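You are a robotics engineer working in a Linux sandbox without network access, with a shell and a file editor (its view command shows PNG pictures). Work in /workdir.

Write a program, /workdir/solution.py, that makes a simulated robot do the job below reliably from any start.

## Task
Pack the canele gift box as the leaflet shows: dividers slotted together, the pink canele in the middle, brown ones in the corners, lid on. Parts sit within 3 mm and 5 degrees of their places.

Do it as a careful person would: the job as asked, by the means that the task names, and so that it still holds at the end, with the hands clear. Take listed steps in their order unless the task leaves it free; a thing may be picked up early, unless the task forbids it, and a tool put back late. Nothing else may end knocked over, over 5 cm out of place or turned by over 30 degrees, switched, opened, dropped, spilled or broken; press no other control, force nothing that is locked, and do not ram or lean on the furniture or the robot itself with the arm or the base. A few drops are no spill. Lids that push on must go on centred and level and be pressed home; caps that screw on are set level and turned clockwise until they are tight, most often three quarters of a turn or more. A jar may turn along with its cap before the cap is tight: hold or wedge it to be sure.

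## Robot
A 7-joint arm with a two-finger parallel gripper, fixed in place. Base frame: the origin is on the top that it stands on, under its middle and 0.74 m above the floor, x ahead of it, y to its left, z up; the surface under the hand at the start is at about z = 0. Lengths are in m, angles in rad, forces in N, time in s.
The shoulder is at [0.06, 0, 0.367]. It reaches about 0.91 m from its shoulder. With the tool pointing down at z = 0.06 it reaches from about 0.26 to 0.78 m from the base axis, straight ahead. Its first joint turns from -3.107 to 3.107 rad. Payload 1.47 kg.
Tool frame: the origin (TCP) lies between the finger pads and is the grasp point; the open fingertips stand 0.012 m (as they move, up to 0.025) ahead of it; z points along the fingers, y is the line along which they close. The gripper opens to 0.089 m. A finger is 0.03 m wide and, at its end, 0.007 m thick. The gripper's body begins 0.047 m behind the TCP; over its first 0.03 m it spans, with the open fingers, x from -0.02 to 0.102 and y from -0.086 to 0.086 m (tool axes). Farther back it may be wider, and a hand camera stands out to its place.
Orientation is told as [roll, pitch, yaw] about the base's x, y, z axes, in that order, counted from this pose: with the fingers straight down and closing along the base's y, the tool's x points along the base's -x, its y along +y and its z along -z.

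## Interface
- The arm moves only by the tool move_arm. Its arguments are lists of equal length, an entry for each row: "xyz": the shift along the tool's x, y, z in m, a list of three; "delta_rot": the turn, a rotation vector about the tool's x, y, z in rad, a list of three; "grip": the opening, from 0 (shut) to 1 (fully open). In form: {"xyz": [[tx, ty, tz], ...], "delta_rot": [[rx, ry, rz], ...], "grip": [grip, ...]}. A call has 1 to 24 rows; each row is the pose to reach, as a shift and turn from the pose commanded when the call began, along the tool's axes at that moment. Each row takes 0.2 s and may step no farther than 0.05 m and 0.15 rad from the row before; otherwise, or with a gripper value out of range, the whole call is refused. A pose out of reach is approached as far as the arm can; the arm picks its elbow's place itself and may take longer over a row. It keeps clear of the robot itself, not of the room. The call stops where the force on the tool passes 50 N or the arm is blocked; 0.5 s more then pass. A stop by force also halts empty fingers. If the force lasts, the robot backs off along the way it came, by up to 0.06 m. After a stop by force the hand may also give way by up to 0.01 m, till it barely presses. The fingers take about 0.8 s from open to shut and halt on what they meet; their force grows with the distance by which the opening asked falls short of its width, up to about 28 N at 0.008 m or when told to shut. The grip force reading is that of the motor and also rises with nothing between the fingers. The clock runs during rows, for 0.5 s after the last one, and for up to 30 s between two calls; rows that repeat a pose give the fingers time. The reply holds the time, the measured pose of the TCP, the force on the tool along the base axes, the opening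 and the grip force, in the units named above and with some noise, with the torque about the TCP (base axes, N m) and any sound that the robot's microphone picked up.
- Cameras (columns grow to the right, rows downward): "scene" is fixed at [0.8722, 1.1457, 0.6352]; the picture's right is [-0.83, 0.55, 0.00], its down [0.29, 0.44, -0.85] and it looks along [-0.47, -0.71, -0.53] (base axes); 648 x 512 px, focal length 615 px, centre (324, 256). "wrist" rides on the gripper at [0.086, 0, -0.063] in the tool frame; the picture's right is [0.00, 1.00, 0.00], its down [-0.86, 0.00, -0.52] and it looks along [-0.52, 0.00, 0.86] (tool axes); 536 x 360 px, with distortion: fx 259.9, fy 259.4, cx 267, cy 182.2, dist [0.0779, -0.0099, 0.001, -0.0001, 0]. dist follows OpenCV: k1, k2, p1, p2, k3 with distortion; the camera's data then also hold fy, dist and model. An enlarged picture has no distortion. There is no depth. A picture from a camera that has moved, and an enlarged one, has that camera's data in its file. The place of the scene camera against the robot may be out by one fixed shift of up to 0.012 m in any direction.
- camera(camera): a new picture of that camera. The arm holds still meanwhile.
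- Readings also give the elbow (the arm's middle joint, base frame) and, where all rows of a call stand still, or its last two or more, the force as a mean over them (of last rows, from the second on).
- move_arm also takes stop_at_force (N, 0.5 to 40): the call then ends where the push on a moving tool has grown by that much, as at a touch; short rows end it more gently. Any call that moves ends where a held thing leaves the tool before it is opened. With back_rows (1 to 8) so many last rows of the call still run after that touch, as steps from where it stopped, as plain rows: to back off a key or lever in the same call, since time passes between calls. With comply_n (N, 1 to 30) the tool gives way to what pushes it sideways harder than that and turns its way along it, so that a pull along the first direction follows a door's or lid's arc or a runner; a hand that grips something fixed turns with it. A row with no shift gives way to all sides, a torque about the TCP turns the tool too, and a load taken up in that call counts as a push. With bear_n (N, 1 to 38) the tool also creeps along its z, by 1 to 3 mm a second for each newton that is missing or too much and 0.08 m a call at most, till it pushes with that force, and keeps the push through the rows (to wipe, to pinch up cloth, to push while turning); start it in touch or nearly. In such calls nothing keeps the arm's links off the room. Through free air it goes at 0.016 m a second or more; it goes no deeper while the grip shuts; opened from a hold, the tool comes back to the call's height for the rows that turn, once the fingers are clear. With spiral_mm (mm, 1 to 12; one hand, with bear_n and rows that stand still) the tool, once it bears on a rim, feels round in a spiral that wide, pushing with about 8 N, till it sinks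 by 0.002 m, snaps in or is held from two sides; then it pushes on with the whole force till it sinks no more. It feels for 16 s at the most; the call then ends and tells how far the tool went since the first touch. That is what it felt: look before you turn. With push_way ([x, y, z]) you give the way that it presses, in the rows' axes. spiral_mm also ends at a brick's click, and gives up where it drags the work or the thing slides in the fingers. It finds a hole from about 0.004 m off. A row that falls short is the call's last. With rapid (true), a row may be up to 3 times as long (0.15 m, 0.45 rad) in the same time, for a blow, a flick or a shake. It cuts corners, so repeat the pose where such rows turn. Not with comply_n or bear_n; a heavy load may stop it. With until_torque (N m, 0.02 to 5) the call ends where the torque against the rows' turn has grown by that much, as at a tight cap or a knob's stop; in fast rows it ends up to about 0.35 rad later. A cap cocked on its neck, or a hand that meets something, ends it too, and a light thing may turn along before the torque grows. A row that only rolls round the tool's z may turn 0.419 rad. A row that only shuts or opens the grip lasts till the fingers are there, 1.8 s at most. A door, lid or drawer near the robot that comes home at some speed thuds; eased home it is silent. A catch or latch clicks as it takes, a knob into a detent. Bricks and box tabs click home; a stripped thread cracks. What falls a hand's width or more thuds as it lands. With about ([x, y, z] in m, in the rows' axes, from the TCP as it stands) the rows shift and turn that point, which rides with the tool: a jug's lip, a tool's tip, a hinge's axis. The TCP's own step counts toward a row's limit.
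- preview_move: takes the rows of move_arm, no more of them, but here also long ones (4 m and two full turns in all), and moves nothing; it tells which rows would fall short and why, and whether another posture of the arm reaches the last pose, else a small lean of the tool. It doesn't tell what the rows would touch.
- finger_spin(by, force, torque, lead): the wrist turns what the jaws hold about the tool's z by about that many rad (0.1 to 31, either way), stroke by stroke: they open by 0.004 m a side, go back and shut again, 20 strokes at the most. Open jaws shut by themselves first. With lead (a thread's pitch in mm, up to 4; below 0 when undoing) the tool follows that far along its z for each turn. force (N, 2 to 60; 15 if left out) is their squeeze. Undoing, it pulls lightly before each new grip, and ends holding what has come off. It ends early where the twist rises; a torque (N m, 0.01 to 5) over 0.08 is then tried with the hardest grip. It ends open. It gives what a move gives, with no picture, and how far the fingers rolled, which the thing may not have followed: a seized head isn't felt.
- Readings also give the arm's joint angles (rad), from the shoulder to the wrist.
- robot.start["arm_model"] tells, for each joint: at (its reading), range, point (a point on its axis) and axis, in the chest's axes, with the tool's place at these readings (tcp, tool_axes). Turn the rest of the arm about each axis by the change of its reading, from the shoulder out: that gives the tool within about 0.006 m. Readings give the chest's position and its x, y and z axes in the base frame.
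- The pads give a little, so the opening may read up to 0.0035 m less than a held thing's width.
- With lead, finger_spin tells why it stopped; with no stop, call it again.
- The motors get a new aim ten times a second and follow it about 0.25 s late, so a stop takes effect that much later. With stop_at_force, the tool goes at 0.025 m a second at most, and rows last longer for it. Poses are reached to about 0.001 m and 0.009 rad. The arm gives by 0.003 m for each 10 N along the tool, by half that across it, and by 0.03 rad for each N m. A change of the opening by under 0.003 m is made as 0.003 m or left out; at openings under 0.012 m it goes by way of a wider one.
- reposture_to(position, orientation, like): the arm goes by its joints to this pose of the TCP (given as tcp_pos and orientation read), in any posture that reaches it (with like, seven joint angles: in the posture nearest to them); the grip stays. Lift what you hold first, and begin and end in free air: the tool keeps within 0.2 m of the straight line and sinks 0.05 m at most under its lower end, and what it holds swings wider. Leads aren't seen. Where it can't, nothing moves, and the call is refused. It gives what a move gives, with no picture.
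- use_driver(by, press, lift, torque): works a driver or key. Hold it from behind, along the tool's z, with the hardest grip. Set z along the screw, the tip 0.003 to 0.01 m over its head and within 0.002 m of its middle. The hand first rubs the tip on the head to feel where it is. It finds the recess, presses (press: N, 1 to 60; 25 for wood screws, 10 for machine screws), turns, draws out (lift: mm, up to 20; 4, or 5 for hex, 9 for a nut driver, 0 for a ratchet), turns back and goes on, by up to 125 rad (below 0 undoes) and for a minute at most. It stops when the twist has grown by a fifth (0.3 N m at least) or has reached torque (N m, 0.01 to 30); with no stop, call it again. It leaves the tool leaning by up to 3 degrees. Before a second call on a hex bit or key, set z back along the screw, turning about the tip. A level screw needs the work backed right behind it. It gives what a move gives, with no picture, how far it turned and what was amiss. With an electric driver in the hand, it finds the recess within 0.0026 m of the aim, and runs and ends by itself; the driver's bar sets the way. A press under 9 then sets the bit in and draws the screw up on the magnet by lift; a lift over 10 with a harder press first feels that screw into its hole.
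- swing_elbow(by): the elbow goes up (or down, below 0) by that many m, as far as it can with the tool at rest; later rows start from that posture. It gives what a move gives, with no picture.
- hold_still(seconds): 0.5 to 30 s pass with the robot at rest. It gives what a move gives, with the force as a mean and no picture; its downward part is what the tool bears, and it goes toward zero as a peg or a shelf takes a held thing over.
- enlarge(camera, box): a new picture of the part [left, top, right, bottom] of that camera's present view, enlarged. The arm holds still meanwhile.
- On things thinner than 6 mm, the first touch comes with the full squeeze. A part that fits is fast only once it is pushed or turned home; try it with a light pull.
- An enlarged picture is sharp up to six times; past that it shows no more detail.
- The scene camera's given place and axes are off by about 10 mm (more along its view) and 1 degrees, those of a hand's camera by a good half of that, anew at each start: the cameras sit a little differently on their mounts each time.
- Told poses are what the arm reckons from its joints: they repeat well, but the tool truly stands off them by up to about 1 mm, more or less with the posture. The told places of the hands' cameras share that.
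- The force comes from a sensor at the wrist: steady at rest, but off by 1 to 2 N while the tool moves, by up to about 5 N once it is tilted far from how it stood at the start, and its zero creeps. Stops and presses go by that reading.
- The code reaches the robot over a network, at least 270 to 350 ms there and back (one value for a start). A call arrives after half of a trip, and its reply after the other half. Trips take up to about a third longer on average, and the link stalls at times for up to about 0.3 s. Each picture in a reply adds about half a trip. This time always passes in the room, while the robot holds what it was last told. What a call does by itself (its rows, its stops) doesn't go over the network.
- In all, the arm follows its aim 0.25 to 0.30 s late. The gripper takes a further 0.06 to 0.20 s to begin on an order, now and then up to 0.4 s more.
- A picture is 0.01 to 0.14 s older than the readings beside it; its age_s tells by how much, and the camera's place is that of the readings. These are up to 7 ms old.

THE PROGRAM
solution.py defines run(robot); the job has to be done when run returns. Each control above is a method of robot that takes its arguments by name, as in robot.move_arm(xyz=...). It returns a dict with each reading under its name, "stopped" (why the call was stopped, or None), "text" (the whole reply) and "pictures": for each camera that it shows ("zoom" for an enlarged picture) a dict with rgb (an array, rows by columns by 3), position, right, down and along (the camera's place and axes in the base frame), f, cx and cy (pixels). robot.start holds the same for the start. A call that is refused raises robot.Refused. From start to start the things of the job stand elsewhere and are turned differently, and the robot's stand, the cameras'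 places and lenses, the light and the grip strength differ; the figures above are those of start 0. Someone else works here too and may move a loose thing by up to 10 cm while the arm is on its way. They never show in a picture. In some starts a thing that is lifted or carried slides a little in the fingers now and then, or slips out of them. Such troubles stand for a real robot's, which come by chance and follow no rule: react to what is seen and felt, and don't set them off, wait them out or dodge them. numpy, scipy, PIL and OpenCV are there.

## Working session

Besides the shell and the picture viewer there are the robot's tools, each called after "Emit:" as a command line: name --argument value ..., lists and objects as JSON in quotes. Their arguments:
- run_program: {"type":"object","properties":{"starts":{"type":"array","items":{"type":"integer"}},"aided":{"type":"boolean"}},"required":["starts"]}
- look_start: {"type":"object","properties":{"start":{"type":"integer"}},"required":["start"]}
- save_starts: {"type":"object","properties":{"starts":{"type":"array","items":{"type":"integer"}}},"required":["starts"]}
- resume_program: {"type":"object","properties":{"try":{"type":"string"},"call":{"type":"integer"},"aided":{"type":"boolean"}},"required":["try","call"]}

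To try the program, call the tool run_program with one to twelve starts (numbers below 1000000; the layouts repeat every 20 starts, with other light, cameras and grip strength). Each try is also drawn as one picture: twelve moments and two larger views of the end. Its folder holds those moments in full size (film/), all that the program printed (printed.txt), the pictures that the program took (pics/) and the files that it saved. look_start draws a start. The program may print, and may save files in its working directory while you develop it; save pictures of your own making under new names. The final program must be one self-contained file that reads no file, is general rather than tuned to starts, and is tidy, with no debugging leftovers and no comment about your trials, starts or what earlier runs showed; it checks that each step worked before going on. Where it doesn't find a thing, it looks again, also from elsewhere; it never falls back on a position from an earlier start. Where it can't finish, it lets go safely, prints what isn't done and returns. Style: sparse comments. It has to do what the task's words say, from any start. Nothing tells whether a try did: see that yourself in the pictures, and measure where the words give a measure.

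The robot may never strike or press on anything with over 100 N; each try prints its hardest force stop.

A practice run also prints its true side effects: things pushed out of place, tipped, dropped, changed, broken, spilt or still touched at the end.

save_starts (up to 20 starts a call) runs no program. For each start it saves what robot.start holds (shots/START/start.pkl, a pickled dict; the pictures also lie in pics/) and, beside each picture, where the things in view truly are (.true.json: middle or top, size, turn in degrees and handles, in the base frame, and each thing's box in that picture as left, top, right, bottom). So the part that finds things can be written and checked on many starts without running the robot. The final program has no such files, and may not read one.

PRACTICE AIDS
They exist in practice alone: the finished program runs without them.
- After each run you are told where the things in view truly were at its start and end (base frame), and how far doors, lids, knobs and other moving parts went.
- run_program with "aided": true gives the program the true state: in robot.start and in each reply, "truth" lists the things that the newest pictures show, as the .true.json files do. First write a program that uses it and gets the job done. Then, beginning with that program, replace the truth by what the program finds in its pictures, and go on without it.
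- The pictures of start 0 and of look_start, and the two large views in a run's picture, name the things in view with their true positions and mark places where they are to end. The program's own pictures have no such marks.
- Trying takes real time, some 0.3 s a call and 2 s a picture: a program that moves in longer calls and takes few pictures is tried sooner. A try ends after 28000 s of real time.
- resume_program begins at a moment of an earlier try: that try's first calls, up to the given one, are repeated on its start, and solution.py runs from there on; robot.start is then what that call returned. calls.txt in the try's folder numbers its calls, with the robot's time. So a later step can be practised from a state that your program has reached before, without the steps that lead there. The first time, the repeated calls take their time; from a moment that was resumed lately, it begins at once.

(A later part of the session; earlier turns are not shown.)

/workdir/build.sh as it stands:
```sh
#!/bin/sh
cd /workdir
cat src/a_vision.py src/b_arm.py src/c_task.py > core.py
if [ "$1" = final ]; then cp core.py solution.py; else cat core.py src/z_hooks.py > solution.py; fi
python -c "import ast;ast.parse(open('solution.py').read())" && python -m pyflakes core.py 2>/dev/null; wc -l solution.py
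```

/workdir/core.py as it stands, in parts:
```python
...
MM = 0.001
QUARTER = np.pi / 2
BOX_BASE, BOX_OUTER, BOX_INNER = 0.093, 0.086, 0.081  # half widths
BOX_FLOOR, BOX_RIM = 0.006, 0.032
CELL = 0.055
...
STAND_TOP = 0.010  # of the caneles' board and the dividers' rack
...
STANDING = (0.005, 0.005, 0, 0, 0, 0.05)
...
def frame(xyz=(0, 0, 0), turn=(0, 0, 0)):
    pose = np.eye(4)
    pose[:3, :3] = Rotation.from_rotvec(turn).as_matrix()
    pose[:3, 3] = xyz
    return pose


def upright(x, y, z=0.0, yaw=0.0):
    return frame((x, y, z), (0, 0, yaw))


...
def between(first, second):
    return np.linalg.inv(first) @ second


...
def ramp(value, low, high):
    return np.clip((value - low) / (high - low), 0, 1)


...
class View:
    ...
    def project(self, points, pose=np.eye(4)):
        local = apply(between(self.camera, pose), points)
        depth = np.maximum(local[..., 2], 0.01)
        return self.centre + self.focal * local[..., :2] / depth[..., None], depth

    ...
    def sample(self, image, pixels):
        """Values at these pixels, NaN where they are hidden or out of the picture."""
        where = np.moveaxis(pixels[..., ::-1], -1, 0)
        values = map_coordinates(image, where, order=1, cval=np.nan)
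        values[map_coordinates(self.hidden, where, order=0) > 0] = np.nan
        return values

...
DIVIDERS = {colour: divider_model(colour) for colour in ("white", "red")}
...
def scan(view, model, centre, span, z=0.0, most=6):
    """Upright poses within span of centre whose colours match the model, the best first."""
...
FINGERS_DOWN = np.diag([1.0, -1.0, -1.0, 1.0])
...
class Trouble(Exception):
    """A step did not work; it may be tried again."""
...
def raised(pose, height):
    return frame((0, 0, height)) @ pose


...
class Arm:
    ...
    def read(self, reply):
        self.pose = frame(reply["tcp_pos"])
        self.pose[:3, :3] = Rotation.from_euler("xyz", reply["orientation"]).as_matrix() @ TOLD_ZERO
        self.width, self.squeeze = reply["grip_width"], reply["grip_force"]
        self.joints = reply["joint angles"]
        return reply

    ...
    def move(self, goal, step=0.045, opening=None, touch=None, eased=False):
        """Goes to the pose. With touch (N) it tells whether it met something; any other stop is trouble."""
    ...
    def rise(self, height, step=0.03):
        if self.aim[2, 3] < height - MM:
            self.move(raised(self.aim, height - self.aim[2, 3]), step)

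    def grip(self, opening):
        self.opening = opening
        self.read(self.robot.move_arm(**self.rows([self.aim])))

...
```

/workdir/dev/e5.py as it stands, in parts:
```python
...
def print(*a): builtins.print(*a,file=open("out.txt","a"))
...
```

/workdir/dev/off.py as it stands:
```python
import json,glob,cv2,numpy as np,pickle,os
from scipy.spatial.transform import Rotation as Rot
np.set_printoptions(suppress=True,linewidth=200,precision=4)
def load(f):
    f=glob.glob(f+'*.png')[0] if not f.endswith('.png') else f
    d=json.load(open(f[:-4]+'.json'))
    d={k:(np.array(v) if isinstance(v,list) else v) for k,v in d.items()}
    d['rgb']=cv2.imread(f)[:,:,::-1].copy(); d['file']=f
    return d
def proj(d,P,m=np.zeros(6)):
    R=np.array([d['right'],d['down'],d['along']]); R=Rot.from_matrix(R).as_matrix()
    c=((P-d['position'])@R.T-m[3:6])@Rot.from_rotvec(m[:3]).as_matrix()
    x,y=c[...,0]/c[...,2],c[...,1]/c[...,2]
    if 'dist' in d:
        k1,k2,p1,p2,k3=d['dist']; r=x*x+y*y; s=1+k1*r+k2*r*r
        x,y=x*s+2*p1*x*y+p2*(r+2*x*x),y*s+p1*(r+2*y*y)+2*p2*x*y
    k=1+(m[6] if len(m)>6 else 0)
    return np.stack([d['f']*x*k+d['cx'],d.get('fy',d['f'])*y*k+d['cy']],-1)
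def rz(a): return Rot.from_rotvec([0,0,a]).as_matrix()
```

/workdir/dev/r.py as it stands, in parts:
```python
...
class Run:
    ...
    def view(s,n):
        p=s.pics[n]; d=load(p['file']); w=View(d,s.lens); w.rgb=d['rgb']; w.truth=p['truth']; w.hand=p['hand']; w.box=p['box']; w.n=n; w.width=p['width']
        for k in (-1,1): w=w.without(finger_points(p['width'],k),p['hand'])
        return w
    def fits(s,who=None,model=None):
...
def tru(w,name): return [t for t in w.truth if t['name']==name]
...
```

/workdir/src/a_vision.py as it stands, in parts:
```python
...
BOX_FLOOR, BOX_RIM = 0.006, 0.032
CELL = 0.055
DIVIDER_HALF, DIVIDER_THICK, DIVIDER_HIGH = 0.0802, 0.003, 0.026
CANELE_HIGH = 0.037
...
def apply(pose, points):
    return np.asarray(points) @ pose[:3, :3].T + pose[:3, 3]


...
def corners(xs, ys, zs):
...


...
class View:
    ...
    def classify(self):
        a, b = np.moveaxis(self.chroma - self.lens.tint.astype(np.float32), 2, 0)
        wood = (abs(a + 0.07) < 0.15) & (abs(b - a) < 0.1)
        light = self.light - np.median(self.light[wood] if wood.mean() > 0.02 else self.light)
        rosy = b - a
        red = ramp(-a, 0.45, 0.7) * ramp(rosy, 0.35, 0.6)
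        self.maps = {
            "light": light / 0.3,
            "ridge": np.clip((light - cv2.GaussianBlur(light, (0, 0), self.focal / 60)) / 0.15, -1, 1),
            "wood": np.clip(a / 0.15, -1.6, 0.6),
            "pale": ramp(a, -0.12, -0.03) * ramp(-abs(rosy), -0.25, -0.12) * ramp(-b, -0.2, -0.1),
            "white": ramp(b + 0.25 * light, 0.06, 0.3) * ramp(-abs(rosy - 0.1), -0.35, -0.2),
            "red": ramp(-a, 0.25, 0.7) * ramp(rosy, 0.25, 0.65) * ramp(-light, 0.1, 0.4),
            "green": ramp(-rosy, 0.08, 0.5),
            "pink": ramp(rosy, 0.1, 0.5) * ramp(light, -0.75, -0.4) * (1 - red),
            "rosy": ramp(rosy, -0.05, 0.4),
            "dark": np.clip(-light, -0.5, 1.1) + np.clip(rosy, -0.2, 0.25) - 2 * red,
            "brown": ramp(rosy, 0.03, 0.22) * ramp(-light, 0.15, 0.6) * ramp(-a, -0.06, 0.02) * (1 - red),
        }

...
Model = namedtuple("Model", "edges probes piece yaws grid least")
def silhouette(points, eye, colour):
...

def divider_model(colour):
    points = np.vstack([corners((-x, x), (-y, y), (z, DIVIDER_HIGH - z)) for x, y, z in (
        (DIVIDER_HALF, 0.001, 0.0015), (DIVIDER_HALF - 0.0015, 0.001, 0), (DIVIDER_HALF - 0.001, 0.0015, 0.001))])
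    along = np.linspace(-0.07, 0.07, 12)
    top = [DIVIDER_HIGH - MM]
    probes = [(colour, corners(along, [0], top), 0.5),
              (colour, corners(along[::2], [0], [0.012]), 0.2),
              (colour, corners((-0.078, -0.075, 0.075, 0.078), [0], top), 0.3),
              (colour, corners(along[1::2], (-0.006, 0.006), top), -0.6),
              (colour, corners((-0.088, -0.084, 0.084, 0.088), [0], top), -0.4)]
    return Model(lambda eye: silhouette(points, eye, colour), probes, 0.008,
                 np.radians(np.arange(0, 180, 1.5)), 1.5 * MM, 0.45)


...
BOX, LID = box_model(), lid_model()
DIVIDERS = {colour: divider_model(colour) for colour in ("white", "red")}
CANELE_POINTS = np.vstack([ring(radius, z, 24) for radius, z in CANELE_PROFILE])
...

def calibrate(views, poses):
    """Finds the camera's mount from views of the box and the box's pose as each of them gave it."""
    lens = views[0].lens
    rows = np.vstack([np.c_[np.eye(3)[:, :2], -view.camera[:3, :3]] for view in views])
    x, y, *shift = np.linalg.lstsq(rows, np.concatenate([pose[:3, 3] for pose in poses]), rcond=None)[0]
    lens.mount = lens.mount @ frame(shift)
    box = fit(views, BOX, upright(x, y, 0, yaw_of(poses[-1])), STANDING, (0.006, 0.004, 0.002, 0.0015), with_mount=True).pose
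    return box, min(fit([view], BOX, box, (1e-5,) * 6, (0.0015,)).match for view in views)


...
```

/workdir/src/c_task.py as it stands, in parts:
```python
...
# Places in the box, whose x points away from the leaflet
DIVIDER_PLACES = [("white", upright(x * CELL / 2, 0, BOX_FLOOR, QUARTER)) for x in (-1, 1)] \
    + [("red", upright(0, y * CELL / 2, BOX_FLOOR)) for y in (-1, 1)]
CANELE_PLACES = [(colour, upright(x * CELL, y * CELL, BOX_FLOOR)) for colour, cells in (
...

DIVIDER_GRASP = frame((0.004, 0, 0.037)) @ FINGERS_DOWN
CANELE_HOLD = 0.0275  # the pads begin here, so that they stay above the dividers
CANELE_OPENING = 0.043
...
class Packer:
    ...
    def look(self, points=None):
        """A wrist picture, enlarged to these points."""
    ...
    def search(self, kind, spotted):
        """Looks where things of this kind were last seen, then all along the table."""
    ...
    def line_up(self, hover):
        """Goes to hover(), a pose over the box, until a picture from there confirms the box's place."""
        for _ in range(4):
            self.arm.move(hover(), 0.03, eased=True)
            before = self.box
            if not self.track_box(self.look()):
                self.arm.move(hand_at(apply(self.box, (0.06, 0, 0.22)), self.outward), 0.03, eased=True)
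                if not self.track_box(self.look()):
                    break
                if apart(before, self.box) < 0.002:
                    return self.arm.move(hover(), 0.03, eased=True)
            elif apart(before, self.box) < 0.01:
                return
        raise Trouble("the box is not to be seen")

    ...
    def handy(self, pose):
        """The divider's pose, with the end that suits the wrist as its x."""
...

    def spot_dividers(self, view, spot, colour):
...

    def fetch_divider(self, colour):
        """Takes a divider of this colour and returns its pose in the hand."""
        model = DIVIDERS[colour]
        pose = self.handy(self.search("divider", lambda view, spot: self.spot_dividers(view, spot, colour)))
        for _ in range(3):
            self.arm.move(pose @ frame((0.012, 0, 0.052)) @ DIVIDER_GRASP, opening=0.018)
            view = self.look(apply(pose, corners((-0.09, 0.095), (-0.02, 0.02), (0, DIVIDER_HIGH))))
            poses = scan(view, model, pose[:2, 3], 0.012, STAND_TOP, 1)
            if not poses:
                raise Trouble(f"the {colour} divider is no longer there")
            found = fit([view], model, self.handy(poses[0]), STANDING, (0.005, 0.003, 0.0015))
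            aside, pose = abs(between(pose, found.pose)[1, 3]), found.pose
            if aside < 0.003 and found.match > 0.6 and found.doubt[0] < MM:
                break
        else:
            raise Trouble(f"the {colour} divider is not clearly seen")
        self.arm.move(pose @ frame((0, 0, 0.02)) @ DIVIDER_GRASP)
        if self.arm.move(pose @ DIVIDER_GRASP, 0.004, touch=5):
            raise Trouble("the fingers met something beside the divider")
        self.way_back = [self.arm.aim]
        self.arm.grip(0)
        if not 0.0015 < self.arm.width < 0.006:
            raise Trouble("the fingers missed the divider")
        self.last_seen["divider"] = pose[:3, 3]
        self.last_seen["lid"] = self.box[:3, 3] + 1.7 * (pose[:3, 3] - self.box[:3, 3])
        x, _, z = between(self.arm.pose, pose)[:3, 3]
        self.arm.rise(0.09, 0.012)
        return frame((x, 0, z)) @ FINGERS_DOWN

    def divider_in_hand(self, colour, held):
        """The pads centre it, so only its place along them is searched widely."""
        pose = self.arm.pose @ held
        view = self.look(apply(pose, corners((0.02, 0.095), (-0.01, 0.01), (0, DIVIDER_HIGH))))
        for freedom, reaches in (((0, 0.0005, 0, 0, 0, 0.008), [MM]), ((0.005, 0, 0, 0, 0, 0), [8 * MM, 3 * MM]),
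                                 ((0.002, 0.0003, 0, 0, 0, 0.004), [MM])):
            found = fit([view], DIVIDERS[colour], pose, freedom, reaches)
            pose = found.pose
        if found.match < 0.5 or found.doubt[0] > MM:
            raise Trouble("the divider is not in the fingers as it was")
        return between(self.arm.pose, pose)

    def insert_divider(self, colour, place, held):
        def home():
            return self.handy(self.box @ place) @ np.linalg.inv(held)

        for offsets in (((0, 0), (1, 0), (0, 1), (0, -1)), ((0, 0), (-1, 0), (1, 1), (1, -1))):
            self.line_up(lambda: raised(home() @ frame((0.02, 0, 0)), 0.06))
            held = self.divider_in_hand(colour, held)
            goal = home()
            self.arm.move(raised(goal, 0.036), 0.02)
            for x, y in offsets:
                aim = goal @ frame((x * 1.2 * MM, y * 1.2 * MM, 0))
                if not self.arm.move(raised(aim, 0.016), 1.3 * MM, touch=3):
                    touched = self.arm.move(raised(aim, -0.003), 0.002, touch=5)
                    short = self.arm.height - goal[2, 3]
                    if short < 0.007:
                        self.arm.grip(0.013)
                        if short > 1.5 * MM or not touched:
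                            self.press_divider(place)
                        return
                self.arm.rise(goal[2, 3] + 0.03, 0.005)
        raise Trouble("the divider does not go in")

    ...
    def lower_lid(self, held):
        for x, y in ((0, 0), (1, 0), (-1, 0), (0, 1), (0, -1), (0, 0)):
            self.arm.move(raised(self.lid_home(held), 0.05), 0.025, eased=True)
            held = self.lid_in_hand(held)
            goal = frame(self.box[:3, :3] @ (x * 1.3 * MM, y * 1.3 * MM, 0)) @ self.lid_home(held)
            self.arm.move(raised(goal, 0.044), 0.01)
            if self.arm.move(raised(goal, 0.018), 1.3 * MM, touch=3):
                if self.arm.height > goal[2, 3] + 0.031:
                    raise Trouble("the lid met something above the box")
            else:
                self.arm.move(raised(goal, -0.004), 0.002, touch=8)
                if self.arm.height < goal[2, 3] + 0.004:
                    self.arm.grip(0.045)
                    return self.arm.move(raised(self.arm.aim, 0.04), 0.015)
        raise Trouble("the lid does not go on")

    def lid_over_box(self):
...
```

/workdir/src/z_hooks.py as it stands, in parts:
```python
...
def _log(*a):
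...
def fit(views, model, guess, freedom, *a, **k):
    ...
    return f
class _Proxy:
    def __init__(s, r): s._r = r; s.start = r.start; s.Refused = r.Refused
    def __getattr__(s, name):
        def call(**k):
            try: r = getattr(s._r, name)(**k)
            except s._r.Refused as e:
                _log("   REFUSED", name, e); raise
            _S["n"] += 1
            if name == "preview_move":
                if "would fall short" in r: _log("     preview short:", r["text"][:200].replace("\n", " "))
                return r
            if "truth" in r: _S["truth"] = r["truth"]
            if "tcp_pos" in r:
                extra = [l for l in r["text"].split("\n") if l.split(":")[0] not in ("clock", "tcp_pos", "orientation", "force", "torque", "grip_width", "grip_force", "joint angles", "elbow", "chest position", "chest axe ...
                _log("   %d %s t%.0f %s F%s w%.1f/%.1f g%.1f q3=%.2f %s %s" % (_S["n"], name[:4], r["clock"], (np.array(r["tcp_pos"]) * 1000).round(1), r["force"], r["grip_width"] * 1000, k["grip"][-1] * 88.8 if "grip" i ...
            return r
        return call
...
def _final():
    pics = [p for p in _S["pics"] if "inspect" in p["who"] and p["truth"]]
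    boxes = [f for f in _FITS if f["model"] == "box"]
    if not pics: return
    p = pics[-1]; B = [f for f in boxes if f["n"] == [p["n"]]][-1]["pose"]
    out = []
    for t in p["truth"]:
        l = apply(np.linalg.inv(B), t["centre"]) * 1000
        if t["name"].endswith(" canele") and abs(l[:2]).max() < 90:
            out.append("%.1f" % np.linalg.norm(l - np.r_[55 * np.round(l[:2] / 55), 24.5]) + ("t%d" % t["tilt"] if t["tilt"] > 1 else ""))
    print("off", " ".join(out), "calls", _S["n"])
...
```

View /workdir/start0/pics/000_scene.png

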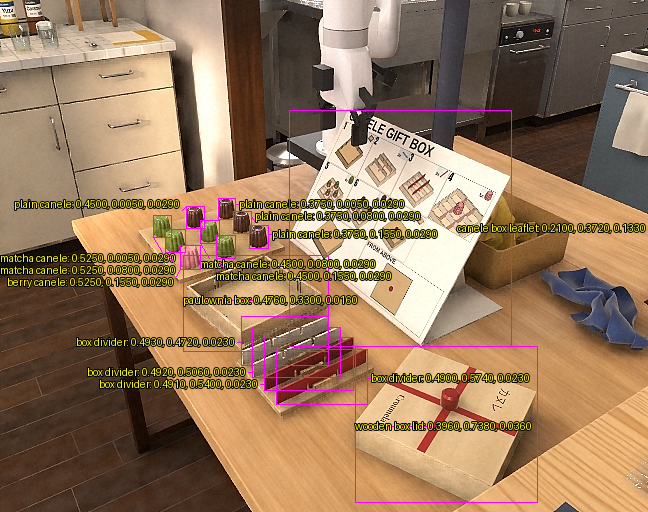

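```bash
cd /workdir && ./build.sh && cat > dev/e1.py <<'E'
from r import *
import multiprocessing as mp
np.set_printoptions(suppress=True,linewidth=200,precision=2)
def score(w,model,pose):
    return sum(wt*np.nan_to_num(w.sample(w.maps[c],w.project(p,pose)[0])).mean() for c,p,wt in model.probes)
def job(name):
    R=Run(name); out=[]
    for n,p in R.pics.items():
        if 'overview' not in p['who'] or 'fetch_divider' not in p['who']: continue
        w=R.view(n)
        a,b=np.moveaxis(w.chroma-w.lens.tint.astype(np.float32),2,0); rosy=b-a
        w.maps['reddish']=ramp(-a,0.1,0.4)*ramp(rosy,0.1,0.35)
        T=[t for t in tru(w,'box divider') if np.linalg.norm(np.array(t['centre'][:2])-p['box'][:2,3])>0.1]
        if not T: continue
        spot=np.mean([t['centre'] for t in T],0)
        for col,key in (('red','red'),('red','reddish'),('white','white')):
            m=DIVIDERS[col]; m=m._replace(probes=[(key,q,wt) for _,q,wt in m.probes],least=0.25)
            s=''
            for pose in scan(w,m,spot,0.2,STAND_TOP,8):
                if abs(between(p['box'],pose)[:2,3]).max()<BOX_OUTER: continue
                d=min((between(pose,frame(t['centre']))[:2,3]*1000 for t in T),key=lambda d:abs(d[0])/5+abs(d[1]))
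                ok=abs(d[1])<5 and abs(d[0])<25
                s+=' %s%.2f/%.2f'%('T' if ok else 'f',score(w,m,pose),fit([w],DIVIDERS[col],pose,STANDING,(0.004,0.002),MM).match)+('(%.0f)'%d[0] if ok else '')
            out.append('%s %d n%d %-7s %s'%(name[-7:],n,len(T),key,s))
    return out
if __name__=='__main__':
    with mp.Pool(6) as P:
        for o in P.map(job,['019_start%d'%k for k in (31,38,59,43)]+['018_start%d'%k for k in (46,33)]): print('\n'.join(l for l in o if 'white' not in l or ' n4' in l or ' n3' in l))
E
nproc; python dev/e1.py | cut -c1-150
```

```text
1315 solution.py
2
start31 18 n4 red      T0.71/0.54(-3) f0.52/0.31 f0.45/0.46 f0.44/0.42 f0.43/0.37 f0.40/0.37 f0.38/0.48 T0.42/0.83(2)
start31 18 n4 reddish  T0.98/0.58(0) T0.94/0.85(-1) f0.56/0.69 f0.54/0.42 f0.53/0.46 f0.51/0.30 f0.53/0.67 f0.50/0.37
start31 18 n4 white    T0.83/0.69(0) T0.75/0.69(-0) f0.54/0.40 f0.42/0.00 f0.53/0.50 f0.49/0.06 f0.47/0.06 f0.47/0.15
start31 36 n3 red      T0.79/0.38(-5) T0.63/0.88(-3) f0.46/0.35 T0.48/0.37(23) f0.41/0.27 f0.42/0.63 f0.37/0.31 f0.40/0.69
start31 36 n3 reddish  T0.98/0.54(-1) T0.98/0.85(-1) f0.56/0.37 f0.53/0.65 f0.53/0.71 f0.51/0.54 f0.52/0.35 f0.49/0.52
start31 36 n3 white    T0.83/0.69(1) f0.49/0.40 f0.45/0.00 f0.44/0.35 f0.28/0.22
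start31 60 n2 red      T0.86/0.42(-3) T0.72/0.62(-6) f0.52/0.35 f0.51/0.37 f0.49/0.52 f0.47/0.56 f0.46/0.35 f0.44/0.42
start31 60 n2 reddish  T0.99/0.44(-0) T0.99/0.75(-1) f0.55/0.35 f0.53/0.48 f0.53/0.52 f0.51/0.35 f0.47/0.44 f0.46/0.33
start31 78 n1 red      f0.50/0.26 f0.52/0.41 f0.47/0.24 f0.36/0.16 f0.37/0.31 T0.39/0.83(-9) f0.32/0.25 f0.31/0.12
start31 78 n1 reddish  T0.92/0.88(0) f0.54/0.71 f0.56/0.69 f0.51/0.60 f0.49/0.55 f0.45/0.47 f0.44/0.22 f0.41/0.26
start31 80 n1 red      f0.38/0.28 f0.44/0.50 f0.34/0.26 f0.29/0.25 f0.32/0.16 f0.30/0.10 T0.33/0.71(-4) f0.25/0.06
start31 80 n1 reddish  T0.91/0.85(0) f0.57/0.71 f0.50/0.49 f0.53/0.54 f0.46/0.27 f0.50/0.67 f0.39/0.46 f0.33/0.13
start31 86 n1 red      f0.51/0.27 f0.51/0.45 f0.48/0.24 f0.38/0.35 f0.37/0.14 T0.37/0.83(-5) f0.35/0.25 f0.31/0.17
start31 86 n1 reddish  T0.88/0.92(-1) f0.55/0.71 f0.55/0.69 f0.52/0.58 f0.47/0.55 f0.45/0.50 f0.46/0.22 f0.42/0.19
start31 88 n1 red      f0.47/0.29 f0.44/0.38 f0.34/0.28 f0.29/0.25 T0.34/0.75(-6) f0.24/0.10 f0.30/0.10 f0.28/0.09
start31 88 n1 reddish  T0.90/0.83(0) f0.54/0.67 f0.52/0.65 f0.52/0.51 f0.52/0.56 f0.47/0.31 f0.39/0.46 f0.26/0.12
start31 94 n1 red      f0.50/0.27 f0.51/0.41 f0.46/0.24 f0.37/0.28 f0.37/0.14 T0.40/0.85(-8) f0.36/0.23 f0.35/0.25
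start31 94 n1 reddish  T0.92/0.85(-1) f0.53/0.71 f0.53/0.58 f0.55/0.69 f0.46/0.50 f0.42/0.20 f0.47/0.55 f0.35/0.24
start31 96 n1 red      f0.44/0.46 f0.46/0.30 f0.29/0.26 f0.30/0.19 f0.30/0.12 f0.24/0.08 f0.26/0.08 T0.33/0.85(-3)
start31 96 n1 reddish  T0.90/0.85(0) f0.55/0.67 f0.55/0.67 f0.51/0.49 f0.52/0.56 f0.45/0.28 f0.39/0.46 f0.28/0.15
start31 103 n1 red      f0.51/0.25 f0.47/0.47 f0.47/0.22 f0.38/0.14 f0.37/0.35 f0.36/0.22 T0.39/0.85(-6) f0.33/0.23
start31 103 n1 reddish  T0.94/0.88(-1) f0.55/0.71 f0.56/0.69 f0.52/0.58 f0.48/0.55 f0.42/0.47 f0.42/0.16 f0.44/0.22
start31 105 n1 red      f0.46/0.30 f0.44/0.45 f0.29/0.26 f0.32/0.15 f0.30/0.20 T0.33/0.80(-6) f0.28/0.09 f0.28/0.08
start31 105 n1 reddish  T0.92/0.87(0) f0.54/0.74 f0.54/0.52 f0.50/0.57 f0.52/0.70 f0.43/0.21 f0.39/0.45 f0.34/0.15
start31 111 n1 red      f0.52/0.37 f0.49/0.25 f0.43/0.24 f0.37/0.12 T0.39/0.87(-3) f0.34/0.25 f0.34/0.16 f0.35/0.17
start31 111 n1 reddish  T0.91/0.87(-2) f0.56/0.73 f0.54/0.69 f0.51/0.58 f0.50/0.55 f0.48/0.33 f0.40/0.19 f0.43/0.24
start31 113 n1 red      f0.43/0.19 f0.45/0.42 f0.30/0.26 f0.29/0.29 f0.31/0.10 f0.25/0.12 f0.24/0.06 T0.33/0.83(1)
start31 113 n1 reddish  T0.87/0.83(1) f0.53/0.65 f0.53/0.51 f0.52/0.58 f0.46/0.29 f0.39/0.46 f0.28/0.12 f0.29/0.39
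start38 18 n4 red      T0.75/0.40(-7) T0.53/0.87(-5) T0.50/0.37(23) f0.51/0.30 f0.45/0.43 f0.45/0.35 f0.44/0.33 f0.40/0.73
start38 18 n4 reddish  T0.96/0.52(-1) T0.94/0.87(-2) f0.52/0.35 f0.56/0.71 f0.54/0.73 f0.53/0.33 f0.48/0.29 f0.46/0.33
start38 18 n4 white    T0.86/0.98(-2) T0.76/0.52(-1) f0.60/0.03 f0.58/0.40 f0.54/0.63 f0.57/0.19 f0.49/0.33 f0.49/0.75
start38 36 n3 red      T0.79/0.46(-1) T0.72/0.50(-4) f0.66/0.44 f0.52/0.35 f0.54/0.23 T0.45/0.38(24) f0.45/0.35 f0.45/0.35
start38 36 n3 reddish  T0.96/0.56(-1) T0.90/0.46(-3) f0.53/0.37 f0.56/0.37 f0.53/0.37 f0.52/0.35 f0.47/0.19 f0.51/0.37
start38 36 n3 white    T0.86/0.98(-2) f0.60/0.67 f0.48/0.04 f0.51/0.41 f0.49/0.75 f0.43/0.12
start38 54 n2 red      f0.84/0.43 T0.82/0.48(-2) T0.76/0.46(-8) f0.53/0.25 f0.52/0.35 f0.48/0.35 f0.46/0.33 f0.48/0.41
start38 54 n2 reddish  T0.92/0.35(-1) f0.71/0.43 T0.69/0.48(-3) f0.51/0.35 f0.47/0.13 f0.45/0.25 f0.45/0.35 f0.41/0.35
start38 73 n1 red      T0.57/0.62(3) f0.40/0.52 f0.37/0.46 f0.38/0.26 f0.35/0.16 f0.34/0.18 f0.32/0.44
start38 73 n1 reddish  T0.96/0.60(0) f0.53/0.52 f0.55/0.50 f0.54/0.44 f0.45/0.46 f0.36/0.28 f0.34/0.27 f0.32/0.18
start38 92 n1 red      f0.53/0.36 f0.48/0.20 f0.42/0.17 T0.41/0.83(-6) f0.39/0.15 f0.33/0.73 f0.30/0.69 f0.33/0.17
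start38 92 n1 reddish  T0.93/0.87(-2) f0.54/0.69 f0.54/0.71 f0.49/0.38 f0.51/0.58 f0.48/0.33 f0.44/0.55 f0.36/0.10
start38 94 n1 red      T0.78/0.54(-1) f0.50/0.37 f0.46/0.35 f0.37/0.19 f0.40/0.35 f0.36/0.17 f0.37/0.31 f0.34/0.29
start38 94 n1 reddish  T0.96/0.54(-1) f0.55/0.37 f0.53/0.35 f0.44/0.33 f0.45/0.37 f0.34/0.19 f0.34/0.29 f0.35/0.17
start59 18 n4 red      T0.72/0.87(-2) T0.62/0.92(-3) f0.46/0.25 f0.42/0.48 f0.43/0.77 f0.44/0.71 f0.42/0.62 f0.44/0.54
start59 18 n4 reddish  T0.99/0.87(-1) T0.98/0.94(0) f0.54/0.75 f0.52/0.62 f0.52/0.73 f0.51/0.69 f0.46/0.59 f0.48/0.48
start59 18 n4 white    T0.79/0.54(-2) T0.67/0.50(-2) f0.53/0.37 f0.46/0.17 f0.49/0.40 f0.44/0.06 f0.50/0.06 f0.41/0.03
start59 36 n3 red      T0.83/0.48(-3) T0.73/0.77(-4) f0.57/0.35 f0.46/0.37 f0.47/0.23 f0.46/0.35 T0.44/0.63(25) f0.41/0.35
start59 36 n3 reddish  T0.99/0.83(-1) T0.98/0.44(-0) f0.53/0.63 f0.56/0.35 f0.53/0.58 f0.52/0.33 f0.46/0.15 f0.50/0.48
start59 36 n3 white    T0.77/0.54(-3) f0.54/0.38 f0.40/0.05 f0.53/0.32 f0.45/0.25 f0.36/0.04
start59 60 n2 red      T0.87/0.46(-0) T0.84/0.56(-4) f0.65/0.33 f0.51/0.27 f0.52/0.35 T0.49/0.38(25) f0.50/0.35 f0.47/0.35
start59 60 n2 reddish  T0.98/0.52(-2) T0.90/0.46(-0) f0.53/0.35 f0.52/0.38 f0.53/0.37 f0.49/0.37 f0.45/0.15 f0.45/0.12
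start59 79 n1 red      T0.72/0.87(0) f0.41/0.17 f0.46/0.73 f0.41/0.43 f0.40/0.65 f0.42/0.57 f0.34/0.13 f0.33/0.52
start59 79 n1 reddish  T0.99/0.87(0) f0.58/0.73 f0.48/0.56 f0.54/0.71 f0.53/0.51 f0.39/0.19 f0.34/0.43 f0.32/0.35
start43 18 n4 red      T0.79/0.60(0) T0.57/0.92(0) f0.46/0.42 f0.43/0.44 f0.43/0.31 f0.29/0.12 f0.37/0.40 f0.39/0.73
start43 18 n4 reddish  T1.00/0.92(0) T1.00/0.60(0) f0.58/0.42 f0.58/0.75 f0.57/0.46 f0.54/0.71 f0.53/0.60 f0.46/0.35
start43 18 n4 white    T0.94/0.60(-2) T0.73/0.67(0) f0.49/0.04 f0.46/0.33 f0.49/0.29 f0.48/0.40 f0.18/0.19 f0.48/0.42
start43 36 n3 red      T0.85/0.54(-0) T0.72/0.87(-0) f0.50/0.37 f0.47/0.35 f0.44/0.65 f0.42/0.67 f0.41/0.17 f0.44/0.56
start43 36 n3 reddish  T1.00/0.46(1) T1.00/0.87(-0) f0.55/0.73 f0.57/0.63 f0.50/0.35 f0.52/0.37 f0.49/0.60 f0.43/0.18
start43 36 n3 white    T0.80/0.77(-2) f0.56/0.40 f0.45/0.04 f0.45/0.46 f0.46/0.12 f0.35/0.02
start43 56 n2 red      T0.91/0.46(0) T0.87/0.54(0) f0.52/0.38 f0.49/0.37 f0.49/0.48 f0.47/0.42 f0.37/0.31 f0.37/0.44
start43 56 n2 reddish  T1.00/0.54(0) T0.98/0.46(0) f0.54/0.42 f0.55/0.48 f0.53/0.39 f0.51/0.35 f0.44/0.46 f0.44/0.40
start43 74 n1 red      f0.59/0.30 T0.58/0.96(0) f0.49/0.25 f0.42/0.28 f0.45/0.31 f0.42/0.75 f0.36/0.62 f0.34/0.63
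start43 74 n1 reddish  T1.00/0.96(0) f0.56/0.75 f0.55/0.69 f0.52/0.32 f0.47/0.60 f0.45/0.30 f0.42/0.49 f0.42/0.26
start46 17 n4 red      T0.85/0.58(0) f0.59/0.30 T0.61/0.92(3) f0.55/0.35 f0.52/0.38 f0.50/0.44 f0.49/0.44 f0.47/0.73
start46 17 n4 reddish  T0.99/0.50(-2) T0.98/0.94(0) f0.60/0.71 f0.58/0.75 f0.57/0.30 f0.55/0.40 f0.52/0.37 f0.50/0.60
start46 17 n4 white    T0.90/0.77(0) T0.82/0.50(0) f0.49/0.65 f0.47/0.09 f0.42/0.50 f0.43/0.17 f0.43/0.30 f0.44/0.10
start46 45 n3 red      T0.94/0.37(0) T0.78/0.63(0) f0.60/0.29 f0.54/0.36 f0.53/0.35 f0.52/0.41 f0.52/0.40 f0.51/0.62
start46 45 n3 reddish  T1.00/0.75(0) T0.98/0.44(-1) f0.56/0.60 f0.61/0.33 f0.54/0.56 f0.55/0.35 f0.53/0.41 f0.52/0.36
start46 45 n3 white    T0.82/0.60(0) f0.41/0.35 f0.25/0.04 f0.41/0.26 f0.41/0.40
start46 63 n2 red      T0.89/0.48(0) T0.83/0.48(2) f0.75/0.68 f0.51/0.35 f0.52/0.37 f0.50/0.43 f0.50/0.49 f0.50/0.37
start46 63 n2 reddish  T0.96/0.46(0) T0.84/0.40(-3) f0.64/0.68 f0.53/0.37 f0.53/0.37 f0.49/0.19 f0.47/0.35 f0.48/0.37
start46 81 n1 red      T0.88/0.60(-0) f0.64/0.37 f0.55/0.41 f0.52/0.38 f0.49/0.27 f0.49/0.42 f0.47/0.38 f0.43/0.20
start46 81 n1 reddish  T1.00/0.48(-2) f0.55/0.37 f0.58/0.37 f0.50/0.37 f0.50/0.41 f0.45/0.33 f0.44/0.33 f0.44/0.20
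start33 17 n4 red      T0.74/0.88(1) f0.52/0.73 T0.54/0.88(0) f0.46/0.56 f0.45/0.71 f0.41/0.62 f0.42/0.65 f0.40/0.19
start33 17 n4 reddish  T0.99/0.94(-1) T0.99/0.88(0) f0.56/0.69 f0.55/0.69 f0.55/0.71 f0.53/0.65 f0.55/0.52 f0.45/0.58
start33 17 n4 white    T0.82/0.88(0) T0.67/0.88(1) f0.55/0.09 f0.30/0.40 f0.49/0.29 f0.48/0.31 f0.41/0.29 f0.35/0.04
start33 90 n4 red      T0.85/0.48(-3) f0.57/0.32 T0.63/0.83(2) f0.50/0.37 f0.49/0.46 f0.38/0.19 f0.41/0.35 f0.43/0.73
start33 90 n4 reddish  T0.96/0.85(0) T0.94/0.50(-2) f0.55/0.65 f0.59/0.75 f0.53/0.46 f0.52/0.33 f0.49/0.31 f0.50/0.52
start33 90 n4 white    T0.96/1.00(0) T0.90/0.85(2) f0.35/0.02 f0.49/0.77 f0.47/0.75 f0.48/0.60 f0.46/0.26
start33 109 n3 red      T0.83/0.52(-1) T0.65/0.85(5) f0.63/0.32 T0.50/0.77(-24) f0.50/0.37 f0.51/0.42 f0.44/0.35 f0.45/0.23
start33 109 n3 reddish  T0.98/0.83(0) T0.97/0.44(0) f0.57/0.73 f0.51/0.67 f0.53/0.46 f0.51/0.37 f0.49/0.31 f0.49/0.55
start33 109 n3 white    T0.91/0.96(0) f0.49/0.15 f0.49/0.73 f0.47/0.08 f0.45/0.73 f0.43/0.56 f0.43/0.12
start33 136 n2 red      T0.86/0.48(1) T0.84/0.60(-2) f0.54/0.35 f0.52/0.37 f0.48/0.38 f0.47/0.25 f0.44/0.25 f0.50/0.42
start33 136 n2 reddish  T0.96/0.54(-0) T0.89/0.48(-2) f0.59/0.44 f0.52/0.35 f0.52/0.35 f0.45/0.23 f0.45/0.37 f0.49/0.36
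start33 156 n1 red      T0.73/0.73(-3) f0.51/0.63 f0.49/0.56 f0.45/0.60 f0.38/0.52 f0.38/0.28 f0.28/0.17 f0.33/0.19
start33 156 n1 reddish  T0.99/0.85(1) f0.58/0.65 f0.53/0.60 f0.49/0.58 f0.48/0.48 f0.40/0.38 f0.39/0.21 f0.33/0.37
```

```bash
cd /workdir && python - <<'E'
import re
p='src/a_vision.py'; s=open(p).read()
s=s.replace('CELL = 0.055\n','CELL, SLOT = 0.0544, 0.027\n')
s=s.replace('''            "green": ramp(-rosy''','''            "ruddy": ramp(-a, 0.1, 0.4) * ramp(rosy, 0.1, 0.35),
            "green": ramp(-rosy''')
s=s.replace('def divider_model(colour):','def divider_model(colour, outline):')
s=s.replace('''    return Model(lambda eye: silhouette(points, eye, colour), probes, 0.008,
                 np.radians(np.arange(0, 180, 1.5)), 1.5 * MM, 0.45)''','''    return Model(lambda eye: silhouette(points, eye, outline), probes, 0.008,
                 np.radians(np.arange(0, 180, 1.5)), 1.5 * MM, 0.58)''')
s=s.replace('''DIVIDERS = {colour: divider_model(colour) for colour in ("white", "red")}''','''DIVIDERS = {"white": divider_model("white", "white"), "red": divider_model("ruddy", "red")}''')
s=s.replace('''def calibrate(views, poses):''','''def end_on(view, colour, pose):
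    """The divider's pose, slid along it to where the picture shows its end, or None."""
    beyond = between(pose, view.camera)[0, 3] > DIVIDER_HALF
    shifts = np.arange(-0.02, 0.02, 0.2 * MM)
    line = corners(DIVIDER_HALF + shifts, [0], [0.0015 if beyond else DIVIDER_HIGH - 0.0015])
    profile = view.sample(view.maps[colour], view.project(line, pose)[0])
    drop = np.nan_to_num(-gaussian_filter1d(profile, 3, order=1, mode="nearest", truncate=2.5)) * 7.5
    return pose @ frame((shifts[drop.argmax()], 0, 0)) if drop.max() > 0.25 else None


def calibrate(views, poses):''')
open(p,'w').write(s)
E
./build.sh; cat > dev/e2.py <<'E'
from r import *
import multiprocessing as mp
np.set_printoptions(suppress=True,linewidth=200,precision=1)
def job(name):
    R=Run(name); fits=R.log['fits']; out=[]
    for i,f in enumerate(fits):
        if f['who'] not in('divider_in_hand','fetch_divider'): continue
        if i+1<len(fits) and fits[i+1]['n']==f['n']: continue
        w=R.view(f['n'][0]); col=f['model'][4:]
        mid=apply(f['pose'],(0,0,.013)); t=min(tru(w,'box divider'),key=lambda t:np.linalg.norm(t['centre']-mid))
        bx=[x for x in fits if x['model']=='box' and x['n'][0]<=f['n'][0]]
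        box=bx[-1]['pose'] if bx else w.box
        tb=[tt for p in R.pics.values() if p['n']<=f['n'][0] for tt in p['truth'] if tt['name']=='paulownia box'][-1]
        eb=box[:3,3]+(0,0,.016)-tb['centre']
        def err(P): return None if P is None else round(float(((apply(P,(0,0,.013))-t['centre']-eb)@P[:3,:3]*1000)[0]),1)
        es=[err(end_on(w,col,f['pose']@frame((d,0,0)))) for d in (-.008,0,.008)]
        out.append('%s %3d %-6s %-5s fit %5.1f end %s camx %.0f'%(name[-7:],f['n'][0],f['who'][:5],col,err(f['pose']),es,between(f['pose'],w.camera)[0,3]*1000))
    return out
if __name__=='__main__':
    with mp.Pool(2) as P:
        for o in P.map(job,['019_start%d'%k for k in (31,38,59,43)]+['018_start%d'%k for k in (46,33,22)]): print('\n'.join(o))
E
python dev/e2.py
```

```text
1326 solution.py
start31  20 fetch  white fit  -0.3 end [-0.3, -0.3, -0.3] camx 110
start31  27 divid  white fit  -0.1 end [-0.1, -0.1, -0.1] camx 98
start31  38 fetch  white fit   5.1 end [0.1, 0.1, 0.1] camx 105
start31  45 divid  white fit  -0.1 end [-0.1, -0.1, -0.1] camx 103
start31  62 fetch  red   fit  -1.4 end [-1.2, -1.2, -1.2] camx 109
start31  69 divid  red   fit  -0.5 end [-0.3, -0.3, -0.3] camx 97
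start38  20 fetch  white fit   1.1 end [0.9, 0.9, 0.9] camx 106
start38  27 divid  white fit  -0.3 end [-0.5, -0.5, -0.5] camx 94
start38  38 fetch  white fit  -0.1 end [-0.3, -0.3, -0.3] camx 106
start38  45 divid  white fit  -0.4 end [-0.4, -0.4, -0.4] camx 94
start38  56 fetch  red   fit   1.5 end [-1.1, -1.1, -1.1] camx 106
start38  63 divid  red   fit  -0.8 end [-0.6, -0.6, -0.6] camx 96
start38  75 fetch  red   fit   7.3 end [-1.3, -1.3, -1.3] camx 104
start38  82 divid  red   fit   6.8 end [0.2, 0.2, 0.2] camx 96
start38  96 fetch  red   fit   1.8 end [-0.6, -0.6, -0.6] camx 105
start38 103 divid  red   fit  -0.1 end [0.1, 0.1, 0.1] camx 96
start59  20 fetch  white fit   0.2 end [-0.0, -0.0, -0.0] camx 106
start59  27 divid  white fit  -0.4 end [-0.4, -0.4, -0.4] camx 94
start59  38 fetch  white fit   0.2 end [0.2, 0.2, 0.2] camx 107
start59  45 divid  white fit   0.5 end [0.5, 0.5, 0.5] camx 93
start59  62 fetch  red   fit   3.3 end [0.7, 0.7, 0.7] camx 104
start59  69 divid  red   fit   0.4 end [0.4, 0.4, 0.4] camx 97
start59  81 fetch  red   fit  -1.0 end [-0.8, -0.8, -0.8] camx 106
start59  88 divid  red   fit   0.1 end [0.1, 0.1, 0.1] camx 94
start43  20 fetch  white fit   0.5 end [0.3, 0.3, 0.3] camx 109
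start43  27 divid  white fit   0.9 end [0.9, 0.9, 0.9] camx 97
start43  38 fetch  white fit   0.0 end [-0.2, -0.2, -0.2] camx 109
start43  45 divid  white fit   0.4 end [0.4, 0.4, 0.4] camx 97
start43  58 fetch  red   fit   1.0 end [-1.0, -1.0, -1.0] camx 108
start43  65 divid  red   fit  -0.7 end [-0.7, -0.7, -0.7] camx 98
start43  76 fetch  red   fit  -0.3 end [-0.3, -0.3, -0.3] camx 112
start43  83 divid  red   fit  -0.5 end [-0.5, -0.5, -0.5] camx 97
start46  19 fetch  white fit  -0.1 end [-0.3, -0.3, 0.5] camx 86
start46  26 divid  white fit  -0.1 end [None, None, None] camx 75
start46  47 fetch  white fit   0.1 end [-0.1, -0.1, 0.9] camx 86
start46  54 divid  white fit   0.1 end [None, None, None] camx 75
start46  65 fetch  red   fit   0.1 end [0.1, 0.1, 1.3] camx 87
start46  72 divid  red   fit   0.3 end [None, None, None] camx 74
start46  83 fetch  red   fit  -0.3 end [-0.3, -0.3, 0.7] camx 86
start46  90 divid  red   fit  -0.2 end [None, None, None] camx 75
start33  19 fetch  white fit   0.1 end [-0.1, -0.1, -0.1] camx 103
start33  27 divid  white fit  -0.5 end [-0.3, -0.3, -0.3] camx 93
start33  46 divid  white fit  -0.7 end [-0.7, -0.7, -0.7] camx 94
start33  65 divid  white fit  -0.7 end [-0.7, -0.7, -0.7] camx 94
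start33  92 fetch  white fit  -1.9 end [-2.1, -2.1, -2.1] camx 105
start33 100 divid  white fit  -0.0 end [-0.0, -0.0, -0.0] camx 92
start33 111 fetch  white fit   0.2 end [0.0, 0.0, 0.0] camx 103
start33 119 divid  white fit   0.2 end [0.2, 0.2, 0.2] camx 92
start33 138 fetch  red   fit  -1.1 end [-0.9, -0.9, -0.9] camx 101
start33 145 divid  red   fit  -0.7 end [-0.7, -0.7, -0.7] camx 91
start33 158 fetch  red   fit   0.1 end [0.1, 0.1, 0.1] camx 106
start33 165 divid  red   fit  -0.5 end [-0.5, -0.5, -0.5] camx 91
start22  20 fetch  white fit   0.6 end [0.6, 0.6, 0.6] camx 98
start22  27 divid  white fit   0.4 end [0.2, 0.2, 1.2] camx 84
start22  46 divid  white fit  -0.1 end [-0.3, -0.3, 0.5] camx 84
start22  65 divid  white fit  -0.3 end [-0.5, -0.5, 0.5] camx 84
start22  91 fetch  white fit  -0.7 end [-0.9, -0.9, -0.9] camx 98
start22  98 divid  white fit  -0.3 end [-0.5, -0.5, 0.5] camx 85
start22 109 fetch  white fit   0.1 end [0.1, 0.1, 0.1] camx 97
start22 116 divid  white fit   0.2 end [0.0, 0.0, 1.0] camx 84
start22 127 fetch  red   fit  -0.0 end [-0.0, -0.0, -0.0] camx 96
start22 134 divid  red   fit   0.3 end [0.3, 0.3, 1.3] camx 85
start22 145 fetch  red   fit  -0.5 end [-0.5, -0.5, -0.5] camx 93
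start22 152 fetch  red   fit  -0.4 end [-0.4, -0.4, -0.4] camx 89
start22 159 fetch  red   fit  -0.4 end [-0.4, -0.4, -0.4] camx 90
```

```bash
cd /workdir && python - <<'E'
p='src/c_task.py'; s=open(p).read()
def rep(a,b):
    global s
    assert s.count(a)==1,(s.count(a),a); s=s.replace(a,b)
rep('upright(x * CELL / 2, 0, BOX_FLOOR, QUARTER)','upright(x * SLOT, 0, BOX_FLOOR, QUARTER)')
rep('upright(0, y * CELL / 2, BOX_FLOOR)','upright(0, y * SLOT, BOX_FLOOR)')
rep('DIVIDER_GRASP = frame((0.004, 0, 0.037)) @ FINGERS_DOWN\n','')
rep('''                    return self.arm.move(hover(), 0.03, eased=True)
''','''                    self.arm.move(hover(), 0.03, eased=True)
                    return
''')
a=s.index('    def fetch_divider'); b=s.index('    def insert_divider')
s=s[:a]+'''    def fetch_divider(self, colour):
        """Takes a divider of this colour, so that the camera sees past its end, and returns its pose in the hand."""
        model = DIVIDERS[colour]
        overhang = DIVIDER_HALF + 0.012 - (self.camera_in_hand @ self.lens.mount)[0, 3]
        grasp = frame((max(overhang, 0.0), 0, 0.037)) @ FINGERS_DOWN
        pose = self.handy(self.search("divider", lambda view, spot: self.spot_dividers(view, spot, colour)))
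        for _ in range(3):
            self.arm.move(pose @ frame((0.012, 0, 0.052)) @ grasp, opening=0.018)
            view = self.look(apply(pose, corners((-0.09, 0.1), (-0.02, 0.02), (0, DIVIDER_HIGH))))
            poses = scan(view, model, pose[:2, 3], 0.012, STAND_TOP, 1)
            if not poses:
                raise Trouble(f"the {colour} divider is no longer there")
            found = fit([view], model, self.handy(poses[0]), (0, 0.005, 0, 0, 0, 0.05), (0.005, 0.003, 0.0015))
            aside, pose = abs(between(pose, found.pose)[1, 3]), end_on(view, colour, found.pose)
            if pose is None:
                break
            if aside < 0.003 and found.match > 0.6:
                return self.take_divider(pose, grasp)
        raise Trouble(f"the {colour} divider is not clearly seen")

    def take_divider(self, pose, grasp):
        self.arm.move(raised(pose @ grasp, 0.02))
        if self.arm.move(pose @ grasp, 0.004, touch=5):
            raise Trouble("the fingers met something beside the divider")
        self.way_back = [self.arm.aim]
        self.arm.grip(0)
        if not 0.0015 < self.arm.width < 0.006:
            raise Trouble("the fingers missed the divider")
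        self.last_seen["divider"] = pose[:3, 3]
        self.last_seen["lid"] = self.box[:3, 3] + 1.7 * (pose[:3, 3] - self.box[:3, 3])
        x, _, z = between(self.arm.pose, pose)[:3, 3]
        self.arm.rise(0.09, 0.012)
        return frame((x, 0, z)) @ FINGERS_DOWN

    def divider_in_hand(self, colour, held):
        """The pads centre it, so only its place along them is searched widely."""
        pose = self.arm.pose @ held
        view = self.look(apply(pose, corners((0.02, 0.1), (-0.01, 0.01), (0, DIVIDER_HIGH))))
        found = fit([view], DIVIDERS[colour], pose, (0, 0.0005, 0, 0, 0, 0.008), [MM, MM])
        pose = end_on(view, colour, found.pose)
        if found.match < 0.5 or pose is None:
            raise Trouble("the divider is not in the fingers as it was")
        return between(self.arm.pose, pose)

'''+s[b:]
rep('''                    self.arm.grip(0.045)
                    return self.arm.move(raised(self.arm.aim, 0.04), 0.015)
''','''                    self.arm.grip(0.045)
                    self.arm.move(raised(self.arm.aim, 0.04), 0.015)
                    return
''')
open(p,'w').write(s)
p='src/z_hooks.py'; s=open(p).read()
rep('55 * np.round(l[:2] / 55)','54.4 * np.round(l[:2] / 54.4)')
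rep('class _Proxy:','''_end_on = end_on
def end_on(view, colour, pose):
    r = _end_on(view, colour, pose)
    _log("     end_on", None if r is None else round(between(pose, r)[0, 3] * 1000, 1))
    return r
class _Proxy:''')
open(p,'w').write(s)
E
./build.sh; cat c.sh
```

```text
1335 solution.py
#!/bin/sh
awk -v a=$2 -v b=$3 '/^   [0-9]+ /{n=$1} n>=a&&n<=b' /workdir/runs/$1/out.txt | sed 's/("stopped in row \([0-9]*\): the force on the tool changed.*/TOUCH\1/; s/ doubt[0-9.]*//; s/ q3=[-0-9.]*//' | cut -c1-${4:-150}
```

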